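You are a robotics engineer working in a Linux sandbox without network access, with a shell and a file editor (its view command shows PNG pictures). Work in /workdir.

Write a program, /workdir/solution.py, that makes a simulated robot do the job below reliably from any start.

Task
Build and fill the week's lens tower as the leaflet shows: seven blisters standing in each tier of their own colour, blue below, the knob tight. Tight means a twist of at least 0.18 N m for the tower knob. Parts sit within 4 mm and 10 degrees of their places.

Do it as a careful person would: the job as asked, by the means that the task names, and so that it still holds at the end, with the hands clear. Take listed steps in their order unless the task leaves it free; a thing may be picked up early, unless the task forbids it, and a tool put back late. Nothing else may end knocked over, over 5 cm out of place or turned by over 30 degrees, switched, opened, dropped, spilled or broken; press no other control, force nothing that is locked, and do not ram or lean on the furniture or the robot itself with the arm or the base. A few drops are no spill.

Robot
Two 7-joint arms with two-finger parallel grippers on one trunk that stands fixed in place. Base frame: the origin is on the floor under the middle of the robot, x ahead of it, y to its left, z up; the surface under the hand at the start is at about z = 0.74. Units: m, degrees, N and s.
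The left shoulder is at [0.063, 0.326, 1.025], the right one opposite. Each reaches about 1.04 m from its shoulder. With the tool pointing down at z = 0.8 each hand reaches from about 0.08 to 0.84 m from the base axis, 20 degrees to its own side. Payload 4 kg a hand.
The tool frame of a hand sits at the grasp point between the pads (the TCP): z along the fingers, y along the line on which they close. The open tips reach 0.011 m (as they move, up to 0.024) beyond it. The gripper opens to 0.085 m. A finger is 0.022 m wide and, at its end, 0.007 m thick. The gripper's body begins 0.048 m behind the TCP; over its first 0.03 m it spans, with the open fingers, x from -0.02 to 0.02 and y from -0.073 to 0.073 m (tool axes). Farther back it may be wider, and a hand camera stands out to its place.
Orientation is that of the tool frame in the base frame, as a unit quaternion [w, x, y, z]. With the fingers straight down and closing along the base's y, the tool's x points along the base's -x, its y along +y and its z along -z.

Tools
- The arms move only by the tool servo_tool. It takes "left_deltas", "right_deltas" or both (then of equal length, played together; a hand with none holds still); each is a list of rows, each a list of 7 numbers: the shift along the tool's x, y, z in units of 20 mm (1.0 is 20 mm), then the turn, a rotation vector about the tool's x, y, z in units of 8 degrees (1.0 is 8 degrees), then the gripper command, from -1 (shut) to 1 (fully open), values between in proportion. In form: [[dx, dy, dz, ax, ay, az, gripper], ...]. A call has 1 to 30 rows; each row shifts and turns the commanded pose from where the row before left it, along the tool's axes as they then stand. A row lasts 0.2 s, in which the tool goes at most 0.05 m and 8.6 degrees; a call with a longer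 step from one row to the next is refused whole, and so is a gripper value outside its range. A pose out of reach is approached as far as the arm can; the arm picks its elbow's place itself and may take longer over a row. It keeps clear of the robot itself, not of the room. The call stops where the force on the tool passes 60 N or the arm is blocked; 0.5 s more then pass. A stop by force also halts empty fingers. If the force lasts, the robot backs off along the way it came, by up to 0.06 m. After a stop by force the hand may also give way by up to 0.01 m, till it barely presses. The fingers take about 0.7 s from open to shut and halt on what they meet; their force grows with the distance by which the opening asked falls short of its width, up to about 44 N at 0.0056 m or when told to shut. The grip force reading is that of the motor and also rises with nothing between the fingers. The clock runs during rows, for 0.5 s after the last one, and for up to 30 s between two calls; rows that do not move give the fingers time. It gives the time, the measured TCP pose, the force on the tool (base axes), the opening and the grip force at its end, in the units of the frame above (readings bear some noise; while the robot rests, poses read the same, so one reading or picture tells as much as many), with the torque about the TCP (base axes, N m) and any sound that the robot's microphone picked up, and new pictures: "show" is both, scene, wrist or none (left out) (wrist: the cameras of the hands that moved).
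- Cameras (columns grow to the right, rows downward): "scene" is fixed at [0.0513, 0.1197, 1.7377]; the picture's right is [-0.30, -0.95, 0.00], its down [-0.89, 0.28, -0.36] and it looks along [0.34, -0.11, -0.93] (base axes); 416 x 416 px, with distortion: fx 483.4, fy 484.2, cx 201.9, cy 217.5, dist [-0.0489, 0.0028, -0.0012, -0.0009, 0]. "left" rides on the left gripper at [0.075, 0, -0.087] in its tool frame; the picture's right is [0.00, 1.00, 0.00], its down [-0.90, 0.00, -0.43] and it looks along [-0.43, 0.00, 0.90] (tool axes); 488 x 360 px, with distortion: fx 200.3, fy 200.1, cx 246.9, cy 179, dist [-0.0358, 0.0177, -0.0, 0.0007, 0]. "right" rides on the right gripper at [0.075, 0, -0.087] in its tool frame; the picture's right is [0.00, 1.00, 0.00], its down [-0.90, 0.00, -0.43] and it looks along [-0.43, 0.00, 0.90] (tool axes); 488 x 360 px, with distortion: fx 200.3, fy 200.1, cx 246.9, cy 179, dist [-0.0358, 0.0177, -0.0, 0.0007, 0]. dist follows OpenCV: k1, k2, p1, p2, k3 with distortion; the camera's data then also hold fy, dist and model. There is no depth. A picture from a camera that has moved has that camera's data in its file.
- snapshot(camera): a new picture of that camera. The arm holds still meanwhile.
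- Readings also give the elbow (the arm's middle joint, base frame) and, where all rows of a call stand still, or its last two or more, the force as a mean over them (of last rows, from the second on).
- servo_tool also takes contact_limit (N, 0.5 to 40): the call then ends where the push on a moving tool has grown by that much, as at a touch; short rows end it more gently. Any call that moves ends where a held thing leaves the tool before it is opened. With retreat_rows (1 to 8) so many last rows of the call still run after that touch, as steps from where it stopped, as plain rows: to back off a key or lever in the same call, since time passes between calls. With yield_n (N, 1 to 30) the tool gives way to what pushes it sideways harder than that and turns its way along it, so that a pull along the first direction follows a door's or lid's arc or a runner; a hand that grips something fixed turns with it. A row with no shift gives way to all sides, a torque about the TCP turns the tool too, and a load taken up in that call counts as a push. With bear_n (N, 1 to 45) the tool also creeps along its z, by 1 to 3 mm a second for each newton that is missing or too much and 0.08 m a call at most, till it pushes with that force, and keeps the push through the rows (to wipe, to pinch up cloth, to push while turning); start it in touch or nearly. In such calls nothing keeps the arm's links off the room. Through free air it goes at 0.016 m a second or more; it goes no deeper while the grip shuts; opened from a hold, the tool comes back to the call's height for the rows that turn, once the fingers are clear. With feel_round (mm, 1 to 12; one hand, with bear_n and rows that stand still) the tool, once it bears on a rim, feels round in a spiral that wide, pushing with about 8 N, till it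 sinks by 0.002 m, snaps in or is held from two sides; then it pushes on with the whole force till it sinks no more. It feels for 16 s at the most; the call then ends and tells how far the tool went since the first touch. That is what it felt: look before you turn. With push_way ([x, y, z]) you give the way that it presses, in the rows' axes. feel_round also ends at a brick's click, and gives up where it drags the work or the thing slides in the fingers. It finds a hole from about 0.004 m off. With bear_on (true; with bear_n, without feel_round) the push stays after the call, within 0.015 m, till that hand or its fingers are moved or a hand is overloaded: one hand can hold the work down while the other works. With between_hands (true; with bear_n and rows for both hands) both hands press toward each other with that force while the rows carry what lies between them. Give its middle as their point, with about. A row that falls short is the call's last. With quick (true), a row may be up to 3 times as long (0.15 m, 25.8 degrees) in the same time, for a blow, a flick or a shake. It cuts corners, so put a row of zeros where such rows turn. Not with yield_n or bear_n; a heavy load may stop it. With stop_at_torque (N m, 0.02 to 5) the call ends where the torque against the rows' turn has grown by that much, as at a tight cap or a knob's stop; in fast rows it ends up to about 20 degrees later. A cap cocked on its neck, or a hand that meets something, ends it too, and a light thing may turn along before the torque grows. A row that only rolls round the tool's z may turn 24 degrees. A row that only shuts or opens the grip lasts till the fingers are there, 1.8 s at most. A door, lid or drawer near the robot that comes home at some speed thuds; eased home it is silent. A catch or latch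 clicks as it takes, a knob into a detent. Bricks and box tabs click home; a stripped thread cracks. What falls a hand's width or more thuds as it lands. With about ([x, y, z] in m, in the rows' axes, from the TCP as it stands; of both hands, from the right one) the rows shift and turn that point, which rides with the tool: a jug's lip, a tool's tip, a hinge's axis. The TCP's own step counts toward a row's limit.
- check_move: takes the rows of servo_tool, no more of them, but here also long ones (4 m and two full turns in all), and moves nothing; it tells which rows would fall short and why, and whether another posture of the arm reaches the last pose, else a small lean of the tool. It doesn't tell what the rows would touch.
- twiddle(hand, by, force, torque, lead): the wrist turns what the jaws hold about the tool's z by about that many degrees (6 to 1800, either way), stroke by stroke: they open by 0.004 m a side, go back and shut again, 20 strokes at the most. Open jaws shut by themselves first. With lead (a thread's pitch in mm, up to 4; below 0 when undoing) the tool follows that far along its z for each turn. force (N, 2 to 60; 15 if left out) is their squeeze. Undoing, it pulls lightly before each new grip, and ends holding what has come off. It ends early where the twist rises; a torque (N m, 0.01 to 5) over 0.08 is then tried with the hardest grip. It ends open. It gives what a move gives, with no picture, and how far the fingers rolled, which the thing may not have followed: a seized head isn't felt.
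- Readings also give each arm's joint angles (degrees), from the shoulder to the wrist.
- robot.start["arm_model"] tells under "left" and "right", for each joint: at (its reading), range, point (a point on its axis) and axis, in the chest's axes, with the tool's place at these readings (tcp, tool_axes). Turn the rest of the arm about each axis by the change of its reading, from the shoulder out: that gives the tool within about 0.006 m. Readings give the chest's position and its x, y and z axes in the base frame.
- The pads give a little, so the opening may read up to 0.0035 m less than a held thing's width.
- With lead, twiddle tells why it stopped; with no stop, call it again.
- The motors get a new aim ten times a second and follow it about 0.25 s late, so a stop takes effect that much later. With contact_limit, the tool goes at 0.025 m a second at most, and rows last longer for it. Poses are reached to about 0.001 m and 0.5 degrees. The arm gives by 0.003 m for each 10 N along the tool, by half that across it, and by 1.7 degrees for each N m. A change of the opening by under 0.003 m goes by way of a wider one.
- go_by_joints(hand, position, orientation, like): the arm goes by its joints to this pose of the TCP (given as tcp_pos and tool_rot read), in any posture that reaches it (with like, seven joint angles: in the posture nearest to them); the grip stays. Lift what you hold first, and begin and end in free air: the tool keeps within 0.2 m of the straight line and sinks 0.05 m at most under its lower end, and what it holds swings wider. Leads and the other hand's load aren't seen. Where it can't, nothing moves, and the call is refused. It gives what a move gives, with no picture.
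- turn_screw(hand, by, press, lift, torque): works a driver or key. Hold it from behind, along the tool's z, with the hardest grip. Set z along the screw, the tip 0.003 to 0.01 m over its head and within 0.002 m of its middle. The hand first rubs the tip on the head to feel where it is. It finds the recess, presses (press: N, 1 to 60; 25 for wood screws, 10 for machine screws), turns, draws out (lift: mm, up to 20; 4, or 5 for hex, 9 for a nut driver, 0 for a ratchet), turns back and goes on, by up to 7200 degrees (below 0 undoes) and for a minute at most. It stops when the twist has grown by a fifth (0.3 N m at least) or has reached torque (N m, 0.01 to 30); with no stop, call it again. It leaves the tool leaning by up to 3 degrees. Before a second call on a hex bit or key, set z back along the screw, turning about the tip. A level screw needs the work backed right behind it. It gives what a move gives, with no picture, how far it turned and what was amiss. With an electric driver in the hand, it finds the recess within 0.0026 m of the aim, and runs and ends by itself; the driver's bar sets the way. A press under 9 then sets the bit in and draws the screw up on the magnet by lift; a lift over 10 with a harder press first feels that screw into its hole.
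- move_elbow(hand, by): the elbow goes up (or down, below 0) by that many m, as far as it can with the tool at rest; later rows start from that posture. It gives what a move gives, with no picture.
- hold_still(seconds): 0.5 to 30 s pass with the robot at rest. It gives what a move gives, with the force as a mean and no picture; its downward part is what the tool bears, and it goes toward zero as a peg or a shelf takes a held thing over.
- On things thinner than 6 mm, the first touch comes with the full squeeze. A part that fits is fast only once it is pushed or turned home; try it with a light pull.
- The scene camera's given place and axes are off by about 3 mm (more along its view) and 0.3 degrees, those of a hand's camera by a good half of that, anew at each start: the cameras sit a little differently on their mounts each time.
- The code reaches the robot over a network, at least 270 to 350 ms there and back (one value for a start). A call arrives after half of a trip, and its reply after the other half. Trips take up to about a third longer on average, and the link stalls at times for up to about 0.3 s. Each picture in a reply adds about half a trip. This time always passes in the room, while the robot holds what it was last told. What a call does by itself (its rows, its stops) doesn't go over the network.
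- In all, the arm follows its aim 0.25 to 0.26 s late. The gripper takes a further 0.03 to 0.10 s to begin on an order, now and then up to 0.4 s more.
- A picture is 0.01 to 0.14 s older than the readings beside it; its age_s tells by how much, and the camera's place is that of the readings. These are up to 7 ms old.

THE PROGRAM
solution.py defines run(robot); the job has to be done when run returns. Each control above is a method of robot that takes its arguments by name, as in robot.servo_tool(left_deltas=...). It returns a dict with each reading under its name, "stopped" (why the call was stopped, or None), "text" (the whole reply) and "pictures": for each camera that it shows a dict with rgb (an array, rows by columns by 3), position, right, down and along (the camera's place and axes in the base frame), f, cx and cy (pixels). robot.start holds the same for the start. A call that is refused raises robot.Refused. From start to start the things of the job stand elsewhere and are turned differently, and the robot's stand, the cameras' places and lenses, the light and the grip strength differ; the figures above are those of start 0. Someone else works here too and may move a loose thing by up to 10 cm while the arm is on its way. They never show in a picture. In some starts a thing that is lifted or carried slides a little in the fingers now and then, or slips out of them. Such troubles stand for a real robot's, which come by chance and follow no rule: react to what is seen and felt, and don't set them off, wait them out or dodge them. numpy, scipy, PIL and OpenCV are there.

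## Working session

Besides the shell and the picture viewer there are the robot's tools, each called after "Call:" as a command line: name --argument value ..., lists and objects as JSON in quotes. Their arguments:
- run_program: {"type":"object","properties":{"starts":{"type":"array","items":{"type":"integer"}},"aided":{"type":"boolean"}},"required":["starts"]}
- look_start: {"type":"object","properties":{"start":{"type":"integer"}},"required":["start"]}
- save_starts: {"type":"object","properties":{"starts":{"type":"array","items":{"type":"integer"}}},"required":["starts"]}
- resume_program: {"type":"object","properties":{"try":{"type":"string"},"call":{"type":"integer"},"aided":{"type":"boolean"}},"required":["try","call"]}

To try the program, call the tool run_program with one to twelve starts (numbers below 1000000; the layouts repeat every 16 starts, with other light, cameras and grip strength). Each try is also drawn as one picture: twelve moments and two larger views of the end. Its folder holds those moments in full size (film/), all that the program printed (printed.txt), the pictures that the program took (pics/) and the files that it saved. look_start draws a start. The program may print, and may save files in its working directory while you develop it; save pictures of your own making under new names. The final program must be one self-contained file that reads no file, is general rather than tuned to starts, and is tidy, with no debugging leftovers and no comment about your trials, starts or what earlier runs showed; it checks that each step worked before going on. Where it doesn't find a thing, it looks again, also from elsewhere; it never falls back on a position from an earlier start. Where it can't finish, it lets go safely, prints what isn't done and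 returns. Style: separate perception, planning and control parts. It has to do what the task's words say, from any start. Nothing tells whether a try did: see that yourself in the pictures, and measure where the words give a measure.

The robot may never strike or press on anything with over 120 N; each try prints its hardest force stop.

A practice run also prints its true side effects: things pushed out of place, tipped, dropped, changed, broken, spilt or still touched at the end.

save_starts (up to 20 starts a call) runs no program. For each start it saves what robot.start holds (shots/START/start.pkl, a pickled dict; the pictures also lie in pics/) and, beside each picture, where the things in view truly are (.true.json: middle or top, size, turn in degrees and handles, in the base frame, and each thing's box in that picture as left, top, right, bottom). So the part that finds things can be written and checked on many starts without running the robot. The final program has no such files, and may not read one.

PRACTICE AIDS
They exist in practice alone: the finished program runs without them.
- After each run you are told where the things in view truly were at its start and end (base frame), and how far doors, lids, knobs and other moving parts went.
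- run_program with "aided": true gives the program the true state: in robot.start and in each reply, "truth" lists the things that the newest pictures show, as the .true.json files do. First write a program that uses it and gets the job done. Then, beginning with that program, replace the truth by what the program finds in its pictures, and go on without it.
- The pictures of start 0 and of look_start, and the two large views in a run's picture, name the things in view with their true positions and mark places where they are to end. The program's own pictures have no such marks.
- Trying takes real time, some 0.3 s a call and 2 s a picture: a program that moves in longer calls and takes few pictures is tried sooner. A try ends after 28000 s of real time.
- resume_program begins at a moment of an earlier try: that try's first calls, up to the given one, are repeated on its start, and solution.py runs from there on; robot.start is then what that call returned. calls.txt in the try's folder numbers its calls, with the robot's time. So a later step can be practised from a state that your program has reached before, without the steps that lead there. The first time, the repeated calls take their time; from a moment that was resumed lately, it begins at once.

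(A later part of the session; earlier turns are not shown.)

```bash
cd /workdir; ls; wc -l src/*.py dev/*.py; cat dev/build.py; cat src/g_job.py
```

```text
dev
pics
runs
shots
solution.py
src
start0
tmp
   185 src/a_geometry.py
   274 src/b_views.py
   261 src/c_shapes.py
   205 src/d_search.py
   231 src/d_stray.py
   291 src/e_planning.py
   228 src/f_control.py
   620 src/g_job.py
     9 dev/build.py
    17 dev/cases.py
    23 dev/drop.py
    19 dev/e1.py
    38 dev/e2.py
    23 dev/e3.py
    37 dev/e4.py
    13 dev/e5.py
    33 dev/e6.py
    33 dev/e7.py
    21 dev/e8.py
     8 dev/e9.py
    45 dev/env.py
    28 dev/flip.py
    72 dev/hook.py
    42 dev/lib0.py
    55 dev/lib1.py
    48 dev/regress.py
    29 dev/vis.py
     3 dev/which.py
  2891 total
import glob,sys,re
s=''.join(open(f).read() for f in sorted(glob.glob('/workdir/src/*.py')))
if len(sys.argv)>1 and sys.argv[1]=='final':
    s=''.join(l for l in s.splitlines(True) if not l.rstrip().endswith('#D'))
else:
    s+=open('/workdir/dev/hook.py').read()
    for f in sys.argv[1:]: s+=open(f).read()
compile(s,'solution.py','exec')
open('/workdir/solution.py','w').write(s); print(len(s.splitlines()),'lines')


# ======================================================================================
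# The job: looking
# ======================================================================================

MOST_SEARCHES = 45
SEARCH_PLACES = [np.array([x, y, MAT_TOP]) for x in (0.33, 0.52, 0.68) for y in (-0.38, -0.14, 0.14, 0.38)]


class Scout:
    """Moves the cameras about, and keeps the scene up to date with what they show."""

    def __init__(self, arms, scene):
        self.arms, self.scene, self.searches = arms, scene, 0

    def arm_at(self, position):
        return self.arms.make_way_for(self.arms.ranked(position)[0])

    def take_stock(self):
        scene, views = self.scene, []
        for arm in self.arms.both:
            arm.go_home()
            for x in (0.30, 0.50):
                self.arms.travel(arm, [look_pose((x, arm.side * 0.2, 1.12), 0, 0)])
                views.append(arm.look())
            self.arms.travel(arm, [arm.rest_pose()])
        scene.stack += self.round_parts('foot', FOOT, 'dark', 1, views)
        leaflet = find_leaflet(views, scene.foot.pose)
        if leaflet is not None:
            scene.fixtures.append(Part('leaflet', LEAFLET, 'white', leaflet))
        for colour in ('purple', 'blue'):
            scene.loose += self.round_parts(colour + ' tier', TIER, colour, 1, views)
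        for tier in list(scene.loose):
            arm = self.arm_at(place(tier.pose))
            views += self.calibrate(arm, tier)
            self.count_blisters(arm, tier, [view for view in views if view.mount is arm.mount])
        scene.stack.clear()
        scene.stack += self.round_parts('foot', FOOT, 'dark', 1, views)
        for kind in (('lid', LID, 'white', 1), ('spacer', SPACER, 'white', 2), ('knob', KNOB, 'dark', 1)):
            scene.loose += self.round_parts(*kind, views)
        scene.mat_points = [corner for part in scene.parts() for corner in part.solids()[0].corners()
                            if part.shape is not LEAFLET and tilt(part.pose) < 1 and part.pose[2, 3] > MAT_TOP - MM]
        for part in scene.parts(): note('stock', part.name, brief(part.pose)) if part.shape not in (RACK, BLISTER) else None  #D

    def round_parts(self, name, shape, colour, count, views):
        """Finds parts in the views, and adds views from elsewhere until all are found."""
        places = sorted(SEARCH_PLACES, key=lambda spot: -abs(spot[1]))
        while True:
            frames = find_round(shape, colour, views, self.scene.parts(), count)
            if len(frames) == count:
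                return [Part(name, shape, colour, frame) for frame in frames]
            if not places:
                raise Trouble(f'no {name} is in sight')
            spot = places.pop(0)
            views.append(self.arms.look_at(self.arm_at(spot), spot, 0.33))

    def count_blisters(self, arm, tier, views):
        """Notes the blisters of a tier's colour; those not in sight are left to be sought later."""
        name, racks = tier.colour + ' blister', place(tier.pose) - (0.15, 0, 0)
        for offset in ((0, 0, 0), (0.04, 0.05, 0), (-0.04, -0.05, 0), None):
            frames = find_blisters(tier.colour, views, self.scene.parts())
            if frames:
                racks = np.mean([place(frame) for frame in frames], 0)
            if len(frames) == DAYS or offset is None:
                break
            views.append(self.arms.look_at(arm, racks + offset, 0.23))
        self.scene.fixtures += [Part('rack', RACK, 'wood', frame) for frame in frames]
        for number in range(DAYS):
            part = Part(name, BLISTER, tier.colour, frames[number] if number < len(frames) else pose(racks))
            part.located = number < len(frames)
            self.scene.loose.append(part)

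    def calibrate(self, arm, tier):
        """Learns how the camera sits from views of a tier from all round; gives those views."""
        built_in, views = tier in self.scene.stack, []
        solids = FOOT.masks(self.scene.foot.pose) if built_in else self.scene.foot.solids()
        arm.asked_opening = WIDE_OPEN
        for yaw, distance, lean in [(30, 0.27, 0), (110, 0.19, 0), (200, 0.27, -12), (290, 0.19, 0)] * 3:
            deck, yaws = place(tier.pose) + UP * TIER.deck, arm.side * (yaw + np.array([0, -20, 20]))
            self.arms.travel(arm, self.arms.view_poses(arm, deck, distance, 12, yaws, (lean, lean + 15))[:8])
            view = arm.look()
            guess = search_shape(TIER, [tier.pose], [view], 6 * MM, solids=solids)[0][1]
            if fit_shape(TIER, guess, [view], (4 * MM, 4 * MM, 3 * MM, 2, 2, 3), solids).share < 0.6:
                views = []
                self.find_tower(arm) if built_in else self.find_again(tier)
                self.arms.make_way_for(arm)
                continue
            views.append(view)
            if len(views) == 4:
                sway = (1e-5, 1e-3, 1e-3) if built_in else (MM, 1e-3, 1e-3) if tilt(tier.pose) < 1 else (1.5 * MM, 4, 4)
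                earlier = arm.mount.error
                fit = fit_shape(TIER, tier.pose, views, (5 * MM, 5 * MM, *sway, 5), solids,
                                (5, 4, 3, 2, 1.5, 1.5), arm.mount)
                note('mount', arm.name, arm.mount.error[:3] * 1e3, np.degrees(arm.mount.error[3:]), np.round(fit.shares, 2), brief(fit.pose))  #D
                if min(fit.shares) > 0.6:
                    if built_in:
                        self.note_tower(tier, fit.pose)
                    else:
                        tier.pose = fit_resting(TIER, fit.pose, views).pose
                    return views
                views, arm.mount.error = [], earlier
        raise Trouble(f'the views of the {tier.name} do not agree')

    def tower_mark(self):
        """The topmost wide part of the tower."""
        return [part for part in self.scene.stack if part.shape in (FOOT, TIER, LID)][-1]

    def note_tower(self, mark, frame):
        self.scene.move_tower(frame)
        mark.pose = upright(place(mark.pose), heading(frame))

    def fit_tower(self, arm, view, mark, span=6 * MM):
        """Fits a wide part of the tower within `span` of where it was."""
        solids = self.scene.solids(without=mark) + FOOT.masks(self.scene.foot.pose) * (mark.shape is TIER)
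        if arm.load:
            solids += arm.load.shape.solids(view.tool @ arm.hold)
        shape, open_slots = mark.appearance(), mark.shape is TIER and len(mark.filled) < DAYS
        yaws = [0] if not open_slots else (0, -3, 3) if span < 0.01 else range(-24, 25, 6)
        guess = search_shape(shape, [mark.pose @ turn('z', yaw) for yaw in yaws], [view], span, 1.5 * MM, solids)[0][1]
        doubt = (4 * MM, 4 * MM, 1e-5, 1e-3, 1e-3, 2 if open_slots else 1e-3)
        fit = fit_shape(shape, guess, [view], doubt, solids, (4, 2, 1.5))
        note('tower', mark.name, 'share %.2f n %d' % (fit.share, fit.count), 'moved', (place(fit.pose) - place(mark.pose))[:2] * 1e3, '%.1f' % wrap(heading(fit.pose) - heading(mark.pose)), 'load' * bool(arm.load))  #D
        return fit

    def measure_tower(self, arm, view):
        """Measures the tower near where it was, and tells whether the view shows it there."""
        mark = self.tower_mark()
        fit = self.fit_tower(arm, view, mark)
        if fit.share < 0.62 or fit.count < 30:
            return False
        self.note_tower(mark, fit.pose)
        return True

    def tower_moved(self, arm, view):
        """Whether a view past the part in the hand shows that the foot has left its place."""
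        fit = self.fit_tower(arm, view, self.scene.foot)
        return fit.count > 12 and (fit.share < 0.5 or apart(fit.pose, self.scene.foot.pose) > 4.5 * MM)

    def find_tower(self, arm):
        """Looks down on the tower, and follows it if it was moved."""
        mark, foot = self.tower_mark(), self.scene.foot
        for extra in (0, 0.06, 0.13):
            view = self.arms.look_at(arm, mark.middle(), 3.8 * mark.shape.radius + extra, 3)
            earlier = mark.pose
            if not self.measure_tower(arm, view):
                self.note_tower(mark, self.fit_tower(arm, view, mark, 0.11).pose)
                if not self.measure_tower(arm, view):
                    self.note_tower(mark, earlier)
                    continue
            if mark is foot:
                foot.pose = foot.pose @ turn('z', foot_heading([view], foot.pose))
            elif apart(mark.pose, earlier) > 0.01:
                foot.pose = foot.pose @ turn('z', heading(mark.pose) - heading(earlier))
            return
        raise Trouble('the tower is out of sight')

    def find_again(self, part):
        """Seeks a part that is not where it should be: round its last place first, then all over."""
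        part.located, last, views = False, part.middle(), []
        places = [last, last, *sorted(SEARCH_PLACES, key=lambda spot: np.linalg.norm(spot - last))]
        for _ in range(len(places)):
            spot, self.searches = places.pop(0), self.searches + 1
            if self.searches > MOST_SEARCHES:
                break
            on_tower = np.hypot(*(spot - place(self.scene.foot.pose))[:2]) < TIER.radius
            spot = np.r_[spot[:2], min(spot[2], self.scene.next_seat()[2, 3]) if on_tower else MAT_TOP + 0.015]
            views = self.arms.look_around(self.arm_at(spot), spot, views)
            found = self.identify(part, views, spot) if len(views) > 1 else None
            note('find again', part.name, spot * 1e3, len(views), found and (brief(found[0]), found[1]))  #D
            if found:
                part.pose, part.resting = found
                if np.hypot(*(part.middle() - spot)[:2]) < (0.12 if part.resting else 0.06):
                    part.located = True
                    return
                places.insert(0, part.middle())
        raise Trouble(f'the {part.name} is nowhere to be seen')

    def identify(self, part, views, spot):
        return find_lost(part.shape, part.colour, views, self.scene.parts(without=part), spot)


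# ======================================================================================
# The job: picking up and putting down
# ======================================================================================

class Handler:
    """Takes parts up, wherever and however they lie, and brings them into a grip that serves."""

    def __init__(self, arms, scene, scout):
        self.arms, self.scene, self.scout = arms, scene, scout

    def fetch(self, arm, part, grips):
        """Takes a part in a grip of rank 0; one that lies badly is put down better on the way."""
        for _ in range(8):
            just_seen = not (part.located and part.resting)
            if just_seen:
                self.scout.find_again(part)
            options = {helper: self.rank_grips(helper, part, grips) for helper in self.arms.both}
            helper = min(options, key=lambda other: min([cost for cost, _ in options[other]], default=99)
                         + 2.5 * (other is not arm))
            if not options[helper]:
                raise Trouble(f'there is no room to grip the {part.name}')
            self.arms.make_way_for(helper)
            if self.pick_up(helper, part, [grip for _, grip in options[helper][:8]], just_seen):
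                if helper is arm and arm.grip.rank == 0:
                    return
                self.put_down(helper, grips, arm)
        raise Trouble(f'the {part.name} could not be picked up')

    def rank_grips(self, arm, part, grips):
        """The grips for which there is room, with their costs, the cheapest first."""
        solids = [*self.scene.solids(without=part), floor_under(part)]
        options = []
        for grip in grips:
            tool = part.pose @ grip.pose
            if tool[2, 2] < -0.35 and (abs(tool[2, 1]) < 0.8 or grip.tips):
                room = grip.room(part.pose, solids)
                cost = arm.effort(tool) * (1 if grip.rank else 0.7) + 1.2 * grip.rank + abs(tool[2, 1])
                if room > 1.5 * MM:
                    options.append((cost + min(grip.lean(), 90) / 60 + 3 * soft(room, 8 * MM, 0), grip))
        return sorted(options, key=lambda option: option[0])

    def pick_up(self, arm, part, grips, just_seen):
        """Tries the first of the grips that is in reach, and tells whether the part is held."""
        views = []
        if part.resting and part.shape is not BLISTER:
            views.append(self.arms.look_at(arm, place(part.pose) + UP * part.shape.height))
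        arm.asked_opening = grips[0].opening
        above = 0.04 if part.shape is BLISTER else 0.05
        grip = grips[self.arms.travel(arm, [pose(grip.retreat(part.pose) * above) @ part.pose @ grip.pose for grip in grips],
                                      [part.pose @ grip.pose for grip in grips])]
        frame = self.refit(part, [*views, arm.look()]) if part.resting else None
        if frame is None and not just_seen:
            part.located = False
            return False
        spin = pose()
        if frame is not None:
            spun, part.pose = wrap(heading(frame) - heading(part.pose)), frame
            if part.shape is not BLISTER:
                spin = turn('z', -spun)
            elif abs(spun) > 30:
                return False
        target, out = part.pose @ spin @ grip.pose, grip.retreat(part.pose @ spin)
        note('grip', part.name, arm.name, 'rank', grip.rank, 'w %.0f lean %.0f' % (grip.width * 1e3, grip.lean()), brief(target))  #D
        arm.asked_opening = grip.opening
        arm.move(pose(out * (above - 5 * MM)) @ target)
        if arm.move(target, 4 * MM if part.resting else 2.5 * MM, contact_limit=4):
            note('touched', (place(arm.tool) - place(target)) * 1e3, arm.force)  #D
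            if np.linalg.norm(place(arm.tool) - place(target)) > 4 * MM:
                return self.back_off(arm, part, out)
            arm.move(pose(out * 1.5 * MM) @ arm.tool)
        else:
            arm.settle(target, 0.7 * MM)
< truncated lines 302-372 >
...0))


# ======================================================================================
# The job: building
# ======================================================================================

TIGHT = 0.26
SLOT_DEPTH = TIER.deck - TIER.slot_floor
FEELING_STEPS = [(0, 0), (0, 0), (0, 1), (0, -1), (1, 0), (-1, 0), (1, 1), (-1, -1), (-1, 1), (1, -1)]


class Builder:
    """The leaflet's steps. Each is checked, and done again where it did not work."""

    def __init__(self, robot):
        self.scene = Scene()
        self.arms = Arms(robot, self.scene)
        self.scout = Scout(self.arms, self.scene)
        self.handler = Handler(self.arms, self.scene, self.scout)

    def steps(self):
        return [('finding the parts', self.scout.take_stock),
                ('the blue tier', lambda: self.stack_up('blue tier')),
                ('the blue blisters', self.fill_tier),
                ('the first spacer', lambda: self.stack_up('spacer')),
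                ('the purple tier', lambda: self.stack_up('purple tier')),
                ('the purple blisters', self.fill_tier),
                ('the second spacer', lambda: self.stack_up('spacer')),
                ('the lid', lambda: self.stack_up('lid')),
                ('the knob', self.fit_knob)]

    # ---- the parts on the post ----

    def stack_up(self, name):
        part = min(self.scene.named(name), key=lambda part: min(apart(arm.tool, part.pose) for arm in self.arms.both))
        self.scene.add_to_stack(part, self.bring_to_post(part))

    def bring_to_post(self, part):
        """Puts a round part on the post, and gives its pose as it is seen there."""
        scene = self.scene
        grips = round_grips(part.shape, scene.next_seat(), scene.foot.solids())
        for attempt in range(6):
            arm = self.arms.ranked(place(part.pose))[attempt == 4]
            try:
                if part.located and part.resting:
                    self.scout.find_tower(self.arms.make_way_for(arm))
                self.handler.fetch(arm, part, grips)
                self.thread(arm)
            except Trouble as trouble:
                print(trouble)
                self.handler.free_hands(grips)
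            if not part.located and apart(part.pose, scene.foot.pose) < 0.03:
                frame = self.seen_on_post(self.arms.make_way_for(arm), part)
                if frame is not None:
                    return frame
        raise Trouble(f'the {part.name} is not on the post')

    def thread(self, arm):
        """Lowers the part in the hand down the post, and lets go."""
        scene, shape = self.scene, arm.load.shape
        start = scene.foot.pose[2, 3] + FOOT.stud_top - scene.next_seat()[2, 3]
        # A spacer is let go just before the fingers reach the blisters; the knob stays on its thread.
        end = {SPACER: 4.5 * MM, KNOB: 7 * MM}.get(shape, 0)

        def seat(spin, height, aside=(0, 0)):
            return shift(*aside, height) @ scene.next_seat() @ turn('z', spin) @ inverse(arm.hold)

        solids, points = scene.solids(), hand_points(arm.opening)
        spins = sorted(np.arange(0, 360, DAY_ANGLE if shape is TIER else 15),
                       key=lambda spin: arm.effort(seat(spin, end)) + strain(seat(spin, start), arm.side)
                       + 10 * soft(clearance([seat(spin, end)], points, solids), 4 * MM, -10 * MM))[:10]
        spin = spins[self.arms.travel(arm, [seat(spin, start + 0.022) for spin in spins],
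                                      [seat(spin, end) for spin in spins], (place(scene.foot.pose), 0.1))]
        view = arm.look()
        self.measure_hold(arm, view)
        if self.scout.tower_moved(arm, view):
            raise Trouble('the tower is not where it was')
        arm.settle(seat(spin, start + 0.012), 0.7 * MM)
        aside, twist, taper = np.zeros(2), 0, start - (FOOT.stud_top - FOOT.post_top) - 3 * MM
        for number, step in enumerate(FEELING_STEPS[2:] * 2):
            arm.move(seat(spin + twist, end - (shape is not SPACER) * 2 * MM, aside), 3 * MM, contact_limit=6)
            offset = place(arm.tool) - place(seat(spin + twist, 0))
            note('lower', arm.load.name, offset * 1e3, 'F', arm.force, twist)  #D
            if offset[2] < end + {LID: 5 * MM, KNOB: 2 * MM}.get(shape, 7 * MM):
                arm.let_go(0.01)
                arm.rise(seat(spin, start + 0.035 - shape.height)[2, 3])
                return
            # On the post, the hand goes on from where the post pushes it; on its top, it feels round.
            aside = offset[:2] + arm.force[:2] * 0.3 * MM if offset[2] < taper else np.array(step) * 2 * MM
            twist = (0, 0, 4, -4)[number % 4] * (shape is TIER and offset[2] > taper - 0.012)
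            arm.rise(arm.tool[2, 3] + 3 * MM * (offset[2] >= taper))
            arm.move(seat(spin + twist, offset[2] + 3 * MM, aside))
        raise Trouble(f'the {arm.load.name} does not go down the post')

    def measure_hold(self, arm, view):
        """Measures how the part sits in the hand; a small one is corrected only if it has slid."""
        shape, expected = arm.load.shape, view.tool @ arm.hold
        doubt = (2 * MM, 2 * MM, 1.5 * MM, 3, 3, 5 if shape is TIER else 1e-3)
        fits = [fit_shape(shape, shift(z=-slide) @ expected, [view], doubt) for slide in (0, 4 * MM, 8 * MM)]
        fit = max(fits, key=lambda fit: fit.share + 0.1 * (fit is fits[0]))
        change = step_of(inverse(expected) @ fit.pose)
        note('hold', arm.load.name, np.round([f.share for f in fits], 2), change[:3] * 1e3, np.degrees(change[3:]))  #D
        if fit.share > 0.6 and (shape in (TIER, LID) or np.linalg.norm(change[:3]) > 2.5 * MM):
            arm.hold = inverse(view.tool) @ fit.pose

    def seen_on_post(self, arm, part):
        """The pose of a part that is seen, aslant, to sit on top of the stack; or None."""
        scene, shape = self.scene, part.appearance()
        highest = {KNOB: 11 * MM, SPACER: 6 * MM}.get(part.shape, 4 * MM)
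        arm.asked_opening = WIDE_OPEN
        for distance, lean in ((0.17, 20), (0.22, 28), (0.19, 10)):
            view = self.arms.look_at(arm, place(scene.next_seat()) + UP * shape.height, distance, 12, (lean, lean + 10))
            if shape.radius < 0.03:
                self.scout.measure_tower(arm, view)
            seat = scene.next_seat()
            solids = [] if shape is KNOB else [*scene.solids(), *FOOT.masks(scene.foot.pose)]
            fit = fit_on_post(shape, shift(z=(highest - 4 * MM) / 2) @ seat, view, solids)
            rise = fit.pose[2, 3] - seat[2, 3]
            note('on post', part.name, 'share %.2f n %d' % (fit.share, fit.count), (place(fit.pose) - place(seat)) * 1e3, '%.1f' % wrap(heading(fit.pose) - heading(seat), DAY_ANGLE))  #D
            if fit.share > 0.5 and -5 * MM < rise < highest:
                return upright((*fit.pose[:2, 3], seat[2, 3] + rise * (shape is KNOB)), heading(fit.pose))
        return None

    # ---- the blisters ----

    def fill_tier(self):
        scene, tier = self.scene, self.scene.stack[-1]
        lowest_tier = len(scene.stack) == 2
        if lowest_tier:
            for arm in sorted(self.arms.both, key=lambda arm: -apart(arm.tool, tier.pose)):
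                self.scout.calibrate(self.arms.make_way_for(arm), tier)
        grips = blister_grips(8 if lowest_tier else 0)
        arm, failures = None, 0
        while len(tier.filled) < DAYS:
            day, part = len(tier.filled), scene.named(tier.colour + ' blister')[0]
            try:
                arm = arm or self.look_into_slot(tier, day, part, grips[0])[0]
                self.handler.fetch(arm, part, grips)
                self.insert(arm, tier, day)
            except Trouble as trouble:
                print(trouble)
                self.handler.free_hands(grips)
                if not isinstance(trouble, Slipped):
                    scene.loose.append(scene.loose.pop(scene.loose.index(part)))
            arm = None
            if not part.located and apart(part.pose, tier.pose @ TIER.seat(day)) < 0.03:
                arm = self.confirm_blister(tier, day, part, grips[0])
            failures += arm is None
            if failures > 12:
                raise Trouble(f'{DAYS - len(tier.filled)} {tier.colour} blisters are not in the tier')

    def look_into_slot(self, tier, day, part, grip):
        """Measures the tower from over a slot, with an arm that can fill it; gives arm and view."""
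        def seat(height):
            return shift(z=height) @ tier.pose @ TIER.seat(day) @ grip.pose

        for arm in self.arms.ranked(place(part.pose), [seat(0.03)]):
            self.arms.make_way_for(arm).asked_opening = 0.04
            try:
                for sure in (False, True):
                    self.arms.travel(arm, [seat(SLOT_DEPTH + 0.045)], [seat(0)])
                    view = arm.look()
                    if self.scout.measure_tower(arm, view) or sure:
                        return arm, view
                    self.scout.find_tower(arm)
            except Trouble as trouble:
                print(trouble)
        raise Trouble(f'a slot of the {tier.name} is out of reach')

    def confirm_blister(self, tier, day, part, grip):
        """Looks for a blister in its slot from over the next one; if it is there, gives the arm."""
        following = next((other for other in self.scene.named(part.name) if other is not part), None)
        tier.filled.append(day)
        arm, view = self.look_into_slot(tier, day + 1, following or tier, grip)
        contrasts = [label_contrast(view, tier.pose @ TIER.seat(other), tier.colour) for other in (day, day + 1)]
        note('label', day, np.round(contrasts, 2).tolist())  #D
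        if contrasts[0] < 0.45:
            tier.filled.pop()
            return None
        self.scene.loose.remove(part)
        return arm

    def insert(self, arm, tier, day):
        """Brings the blister in the hand in from the side, feels it into its slot and lets go."""
        def seat(height, aside=(0, 0)):
            return tier.pose @ TIER.seat(day) @ shift(*aside, height) @ inverse(arm.hold)

        hover, deck = SLOT_DEPTH + 0.016, SLOT_DEPTH
        for sure in (False, True):
            if sure:
                self.scout.find_tower(arm)
            beside, above = seat(hover + 2 * MM, (0.055, 0)), seat(hover + 0.035)
            waits = [above] if strain(beside, arm.side) > strain(above, arm.side) + 1.5 else [beside, above]
            self.arms.travel(arm, waits, [seat(0)] * 2, (place(tier.pose), 0.095))
            if sure or not self.scout.tower_moved(arm, arm.look()):
                break
        arm.move(seat(hover), 0.015)
        for step in FEELING_STEPS:
            aside = np.array(step) * 0.9 * MM
            if not arm.move(seat(deck + 2 * MM, aside), 2.5 * MM, contact_limit=2.5):
                arm.settle(seat(deck + 2 * MM, aside), 0.4 * MM)
            stopped = arm.move(seat(0.5 * MM, aside), 1.5 * MM, contact_limit=3)
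            height = arm.tool[2, 3] - seat(0)[2, 3]
            note('insert', day, bool(stopped), place(inverse(tier.pose @ TIER.seat(day)) @ arm.tool @ arm.hold) * 1e3, 'F', arm.force)  #D
            if height < SLOT_DEPTH - 3 * MM:
                break
            deck = max(SLOT_DEPTH, height)
            arm.rise(arm.tool[2, 3] + 3 * MM)
        else:
            raise Trouble(f'the {arm.load.name} does not go into its slot')
        arm.let_go(0.012)
        arm.rise(arm.tool[2, 3] + 0.025)
        if height > 2.5 * MM:
            self.press_home(arm, tier.pose @ TIER.seat(day) @ arm.grip.pose)

    def press_home(self, arm, gripping):
        """Pushes a blister to the floor of its slot with the shut fingers."""
        touching = shift(z=BLISTER.height - BLISTER.rail_height - 4 * MM) @ gripping
        arm.asked_opening = 0
        arm.move(shift(z=0.02) @ touching)
        arm.move(shift(z=-MM) @ touching, 1.5 * MM, contact_limit=4)
        note('pressed', (place(arm.tool) - place(touching)) * 1e3, arm.force)  #D
        arm.rise(arm.tool[2, 3] + 0.02)

    # ---- the knob ----

    def fit_knob(self):
        knob, = self.scene.named('knob')
        for _ in range(4):
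            knob.pose = self.bring_to_post(knob)
            try:
                if self.tighten(knob):
                    return self.scene.add_to_stack(knob, knob.pose)
            except Trouble as trouble:
                print(trouble)
        raise Trouble('the knob is not tight')

    def tighten(self, knob):
        """Screws the knob down. True when the twist is reached with the knob down on the lid."""
        seat = self.scene.next_seat()
        arm = self.arms.make_way_for(min(self.arms.both, key=lambda arm: strain(
            seat @ turn('z', arm.side * 120) @ pinch(0, 0, 0), arm.side)))
        grip = pinch(2 * KNOB.radius, 4 * MM, 0)
        for _ in range(4):
            arm.asked_opening = 2 * KNOB.radius + 0.014
            tools = sorted((upright(place(knob.pose), yaw) @ grip for yaw in range(0, 360, 30)), key=arm.effort)
            self.arms.travel(arm, [shift(z=0.04) @ tool for tool in tools], tools)
            fit = fit_on_post(KNOB, knob.pose, arm.look(), [])
            note('knob', '%.2f' % fit.share, brief(fit.pose))  #D
            centre, height, tight = fit.pose[:2, 3], knob.pose[2, 3], False
            for _ in range(6):
                target = upright((*centre, height), heading(arm.tool)) @ grip
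                if arm.move(target, 4 * MM, contact_limit=4):
                    break
                arm.settle(target, 0.5 * MM)
                rolled, tight = arm.twist(720, TIGHT)
                note('twist', rolled, tight, brief(arm.tool))  #D
                height = max(seat[2, 3], height - KNOB.pitch * rolled / 360)
                if tight and rolled < 30:
                    break
            else:
                tight = False
            arm.rise(arm.tool[2, 3] + 0.05)
            arm.go_home()
            frame = self.seen_on_post(arm, knob)
            if frame is None:
                return False
            knob.pose = frame
            if tight and frame[2, 3] < seat[2, 3] + 3.5 * MM:
                return True
        return False

    def finish(self):
        """Puts down whatever is still held, and takes the hands away."""
        try:
            self.handler.free_hands([])
            for arm in self.arms.both:
                if apart(arm.tool, arm.rest_pose()) > 0.02:
                    self.arms.travel(arm, [arm.rest_pose()])
        except Trouble as trouble:
            print(trouble)


def run(robot):
    builder = Builder(robot)
    steps = builder.steps()
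    try:
        while steps:
            steps[0][1]()
            steps.pop(0)
    except (Trouble, robot.Refused) as trouble:
        print(f'Stopped: {trouble}. Not done: {", ".join(name for name, _ in steps)}.')
    builder.finish()
    if not steps:
        print('The tower is built and filled, and the knob is tight.')
```

```bash
cd /workdir; sed -n 228,305p src/g_job.py; cat src/a_geometry.py
```

```text
            views.append(self.arms.look_at(arm, place(part.pose) + UP * part.shape.height))
        arm.asked_opening = grips[0].opening
        above = 0.04 if part.shape is BLISTER else 0.05
        grip = grips[self.arms.travel(arm, [pose(grip.retreat(part.pose) * above) @ part.pose @ grip.pose for grip in grips],
                                      [part.pose @ grip.pose for grip in grips])]
        frame = self.refit(part, [*views, arm.look()]) if part.resting else None
        if frame is None and not just_seen:
            part.located = False
            return False
        spin = pose()
        if frame is not None:
            spun, part.pose = wrap(heading(frame) - heading(part.pose)), frame
            if part.shape is not BLISTER:
                spin = turn('z', -spun)
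            elif abs(spun) > 30:
                return False
        target, out = part.pose @ spin @ grip.pose, grip.retreat(part.pose @ spin)
        note('grip', part.name, arm.name, 'rank', grip.rank, 'w %.0f lean %.0f' % (grip.width * 1e3, grip.lean()), brief(target))  #D
        arm.asked_opening = grip.opening
        arm.move(pose(out * (above - 5 * MM)) @ target)
        if arm.move(target, 4 * MM if part.resting else 2.5 * MM, contact_limit=4):
            note('touched', (place(arm.tool) - place(target)) * 1e3, arm.force)  #D
            if np.linalg.norm(place(arm.tool) - place(target)) > 4 * MM:
                return self.back_off(arm, part, out)
            arm.move(pose(out * 1.5 * MM) @ arm.tool)
        else:
            arm.settle(target, 0.7 * MM)
        arm.set_opening(0)
        error = place(inverse(arm.tool) @ target)
        note('closed %.1f' % (arm.opening * 1e3), arm.force, error * 1e3)  #D
        if not max(grip.width - 4.5 * MM, grip.width / 2) < arm.opening < grip.width + (12 if grip.tips else 2.5) * MM:
            arm.set_opening(grip.opening)
            return self.back_off(arm, part, out)
        arm.load, arm.grip, arm.hold = part, grip, shift(error[0], 0, error[2]) @ inverse(spin @ grip.held)
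        part.located = False
        self.lift(arm)
        return True

    def refit(self, part, views):
        if part.shape is BLISTER:
            return refit_blister(part.pose, views[-1])
        found = recognise_at(part.shape, place(part.pose), views, self.scene.solids(without=part))
        return found[1].pose if found and min(found[1].shares) > 0.45 else None

    def back_off(self, arm, part, out):
        arm.move(pose(out * 0.05) @ arm.tool)
        part.located = False
        return False

    def lift(self, arm):
        """Raises the part in the hand over the racks, and off the post if it is on it."""
        frame, foot = arm.tool @ arm.hold, self.scene.foot.pose
        lowest = carry(frame, skin_points(arm.load.shape))[:, 2].min()
        on_post = arm.load.shape is not BLISTER and apart(frame, foot) < 0.02
        clear = foot[2, 3] + FOOT.stud_top + 0.02 if on_post else max(RACK_FLOOR + 0.062, min(lowest + 0.03, 0.9))
        arm.rise(arm.tool[2, 3] + clear - lowest, 0.012)

    def put_down(self, arm, grips, next_arm):
        """Sets the part in the hand on a free spot, as upright as the grip allows, and well turned."""
        part, shape, grip = arm.load, arm.load.shape, arm.grip
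        standing = grip.rank < 2
        centred = grip.laid @ shift(z=-shape.height / 2)
        centred = shift(z=MAT_TOP - carry(centred, skin_points(shape))[:, 2].min()) @ centred
        solids, points = [*self.scene.solids(), floor_at(MAT_TOP)], hand_points(grip.opening)
        better = [other for other in grips if other.rank == (0 if standing else 1) and not grip.tips]
        options = []
        for spot, yaw in product(self.scene.free_spots(size_of(shape), place(arm.tool)), range(0, 360, 30)):
            frame = upright((*spot, 0), yaw) @ centred
            tool = frame @ inverse(arm.hold)
            onward = sorted(((strain(frame @ other.pose, next_arm.side), number) for number, other in enumerate(better)
                             if (frame @ other.pose)[2, 2] < -0.6 and abs((frame @ other.pose)[2, 1]) < 0.3))[:3]
            onward = [cost + 3 * soft(better[number].room(frame, solids), 8 * MM, 0) for cost, number in onward]
            repeats = sum(apart(frame, earlier) < 0.06 and (inverse(earlier) @ frame)[:3, :3].trace() > 2.2
                          for earlier in part.put_down_at)
            if clearance([tool], points[points[:, 2] < 0], solids) > 6 * MM:
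                options.append((arm.effort(tool) + min(onward, default=0) + 2 * repeats + 1e-3 * len(options), frame))
        frames = [frame for _, frame in sorted(options, key=lambda option: option[0])[:12]]
        tools = [frame @ inverse(arm.hold) for frame in frames]
"""Builds and fills the week's lens tower with two arms and their hand cameras.

The file has five parts: geometry, perception, planning, control and the job itself.
Lengths are in metres and angles in degrees. A pose is a 4 x 4 matrix in the base frame;
the pose of a part has its origin in the middle of the part's underside, with z up.
"""
from functools import cached_property
from itertools import product

import cv2
import numpy as np
from scipy import ndimage
from scipy.spatial.transform import Rotation

MM = 0.001

# ======================================================================================
# Geometry
# ======================================================================================

UP = np.array([0.0, 0.0, 1.0])


def pose(position=(0, 0, 0), rotation=None):
    matrix = np.eye(4)
    matrix[:3, 3] = position
    if rotation is not None:
        matrix[:3, :3] = rotation
    return matrix


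def shift(x=0.0, y=0.0, z=0.0):
    return pose((x, y, z))


def turn(axis, degrees):
    return pose(rotation=Rotation.from_euler(axis, degrees, degrees=True).as_matrix())


def nudge(step):
    """The pose of a shift (first three numbers) and a rotation vector in radians."""
    return pose(step[:3], cv2.Rodrigues(np.array(step[3:6], float))[0])


def nudges(steps):
    """The poses of many such steps."""
    matrices = np.tile(np.eye(4), (len(steps), 1, 1))
    matrices[:, :3, :3], matrices[:, :3, 3] = Rotation.from_rotvec(steps[:, 3:]).as_matrix(), steps[:, :3]
    return matrices


def step_of(matrix):
    """The reverse of nudge."""
    return np.r_[matrix[:3, 3], Rotation.from_matrix(matrix[:3, :3]).as_rotvec()]


def inverse(matrix):
    return pose(-matrix[:3, :3].T @ matrix[:3, 3], matrix[:3, :3].T)


def carry(matrix, points):
    return np.asarray(points, float) @ matrix[:3, :3].T + matrix[:3, 3]


def place(matrix):
    return matrix[:3, 3].copy()


def heading(matrix):
    """The turn about the vertical, read from the y axis."""
    return np.degrees(np.arctan2(-matrix[0, 1], matrix[1, 1]))


def tilt(matrix):
    return np.degrees(np.arccos(np.clip(matrix[2, 2], -1, 1)))


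def upright(position, yaw=0.0):
    return pose(position) @ turn('z', yaw)


def wrap(degrees, period=360.0):
    return (degrees + period / 2) % period - period / 2


def unit(vectors):
    vectors = np.asarray(vectors, float)
    return vectors / np.maximum(np.linalg.norm(vectors, axis=-1, keepdims=True), 1e-12)


def soft(values, low, high):
    """A ramp from 0 at `low` to 1 at `high`."""
    return np.clip((values - low) / (high - low), 0, 1)


def apart(a, b):
    """Level distance between two poses."""
    return float(np.hypot(*(a[:2, 3] - b[:2, 3])))


def spokes(count):
    """Level directions, evenly spread."""
    angle = (np.arange(count) + 0.5) * 2 * np.pi / count
    return np.c_[np.cos(angle), np.sin(angle), np.zeros(count)]


class Box:
    def __init__(self, frame, low, high):
        self.back, self.low, self.high = inverse(frame), np.array(low, float), np.array(high, float)

    def corners(self):
        return carry(inverse(self.back), list(product(*zip(self.low, self.high))))

    def skin(self, spacing):
        """Points that tile the surface, with their normals times their areas."""
        size, points, normals = self.high - self.low, [], []
        counts = np.maximum(np.round(size / spacing), 1).astype(int)
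        ticks = [low + (np.arange(n) + 0.5) / n * side for low, side, n in zip(self.low, size, counts)]
        for axis, (sense, end) in product(range(3), ((-1, self.low), (1, self.high))):
            face = list(product(*ticks[:axis], [end[axis]], *ticks[axis + 1:]))
            points += face
            normals += [sense * np.eye(3)[axis] * size.prod() / size[axis] / len(face)] * len(face)
        return carry(inverse(self.back), points), np.array(normals) @ self.back[:3, :3]

    def distance(self, points):
        local = carry(self.back, points)
        beyond = np.maximum(self.low - local, local - self.high)
        return np.linalg.norm(np.maximum(beyond, 0), axis=-1) + np.minimum(beyond.max(-1), 0)

    def hides(self, eye, points):
        start = carry(self.back, eye)
        way = carry(self.back, points) - start
        way = np.where(np.abs(way) < 1e-12, 1e-12, way)
        a, b = (self.low - start) / way, (self.high - start) / way
        enter, leave = np.minimum(a, b).max(-1), np.maximum(a, b).min(-1)
        return (enter < leave) & (leave > 0) & (enter < 1)


class Cylinder:
    def __init__(self, frame, radius, low, high):
        self.back, self.radius, self.low, self.high = inverse(frame), radius, low, high

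    def corners(self):
        return carry(inverse(self.back), np.vstack([spokes(24) * self.radius + UP * z for z in (self.low, self.high)]))

    def skin(self, spacing):
        """Points that tile the surface, with their normals times their areas."""
        rings, levels = (max(1, round(size / spacing)) for size in (self.radius, self.high - self.low))
        points, normals = [], []
        for radius in (np.arange(rings) + 0.5) / rings * self.radius:
            around = spokes(int(np.ceil(2 * np.pi * radius / spacing)))
            for sense, z in ((-1, self.low), (1, self.high)):
                points.append(around * radius + UP * z)
                normals.append(0 * around + sense * UP * 2 * np.pi * radius * self.radius / rings / len(around))
        around, rise = spokes(int(np.ceil(2 * np.pi * self.radius / spacing))), (self.high - self.low) / levels
        for z in self.low + (np.arange(levels) + 0.5) * rise:
            points.append(around * self.radius + UP * z)
            normals.append(around * 2 * np.pi * self.radius * rise / len(around))
        return carry(inverse(self.back), np.vstack(points)), np.vstack(normals) @ self.back[:3, :3]

    def distance(self, points):
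        local = carry(self.back, points)
        beyond = np.stack([np.hypot(local[..., 0], local[..., 1]) - self.radius,
                           np.maximum(self.low - local[..., 2], local[..., 2] - self.high)], -1)
        return np.linalg.norm(np.maximum(beyond, 0), axis=-1) + np.minimum(beyond.max(-1), 0)

    def hides(self, eye, points):
        start = carry(self.back, eye)
        way = carry(self.back, points) - start
        way = np.where(np.abs(way) < 1e-12, 1e-12, way)
        square = (way[..., :2] ** 2).sum(-1)
        middle = -(way[..., :2] @ start[:2]) / square
        reach = middle ** 2 - (start[:2] @ start[:2] - self.radius ** 2) / square
        half = np.sqrt(np.maximum(reach, 0))
        a, b = (self.low - start[2]) / way[..., 2], (self.high - start[2]) / way[..., 2]
        enter = np.maximum(middle - half, np.minimum(a, b))
        leave = np.minimum(middle + half, np.maximum(a, b))
        return (reach > 0) & (enter < leave) & (leave > 0) & (enter < 1)


def finger_reach(opening):
    """How far the finger tips stand beyond the TCP: they swing on links 57 mm long."""
    swing = (opening / 2 - 5 * MM) / (57 * MM)
    return 24.5 * MM - 57 * MM * (1 - np.sqrt(1 - swing ** 2))
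```

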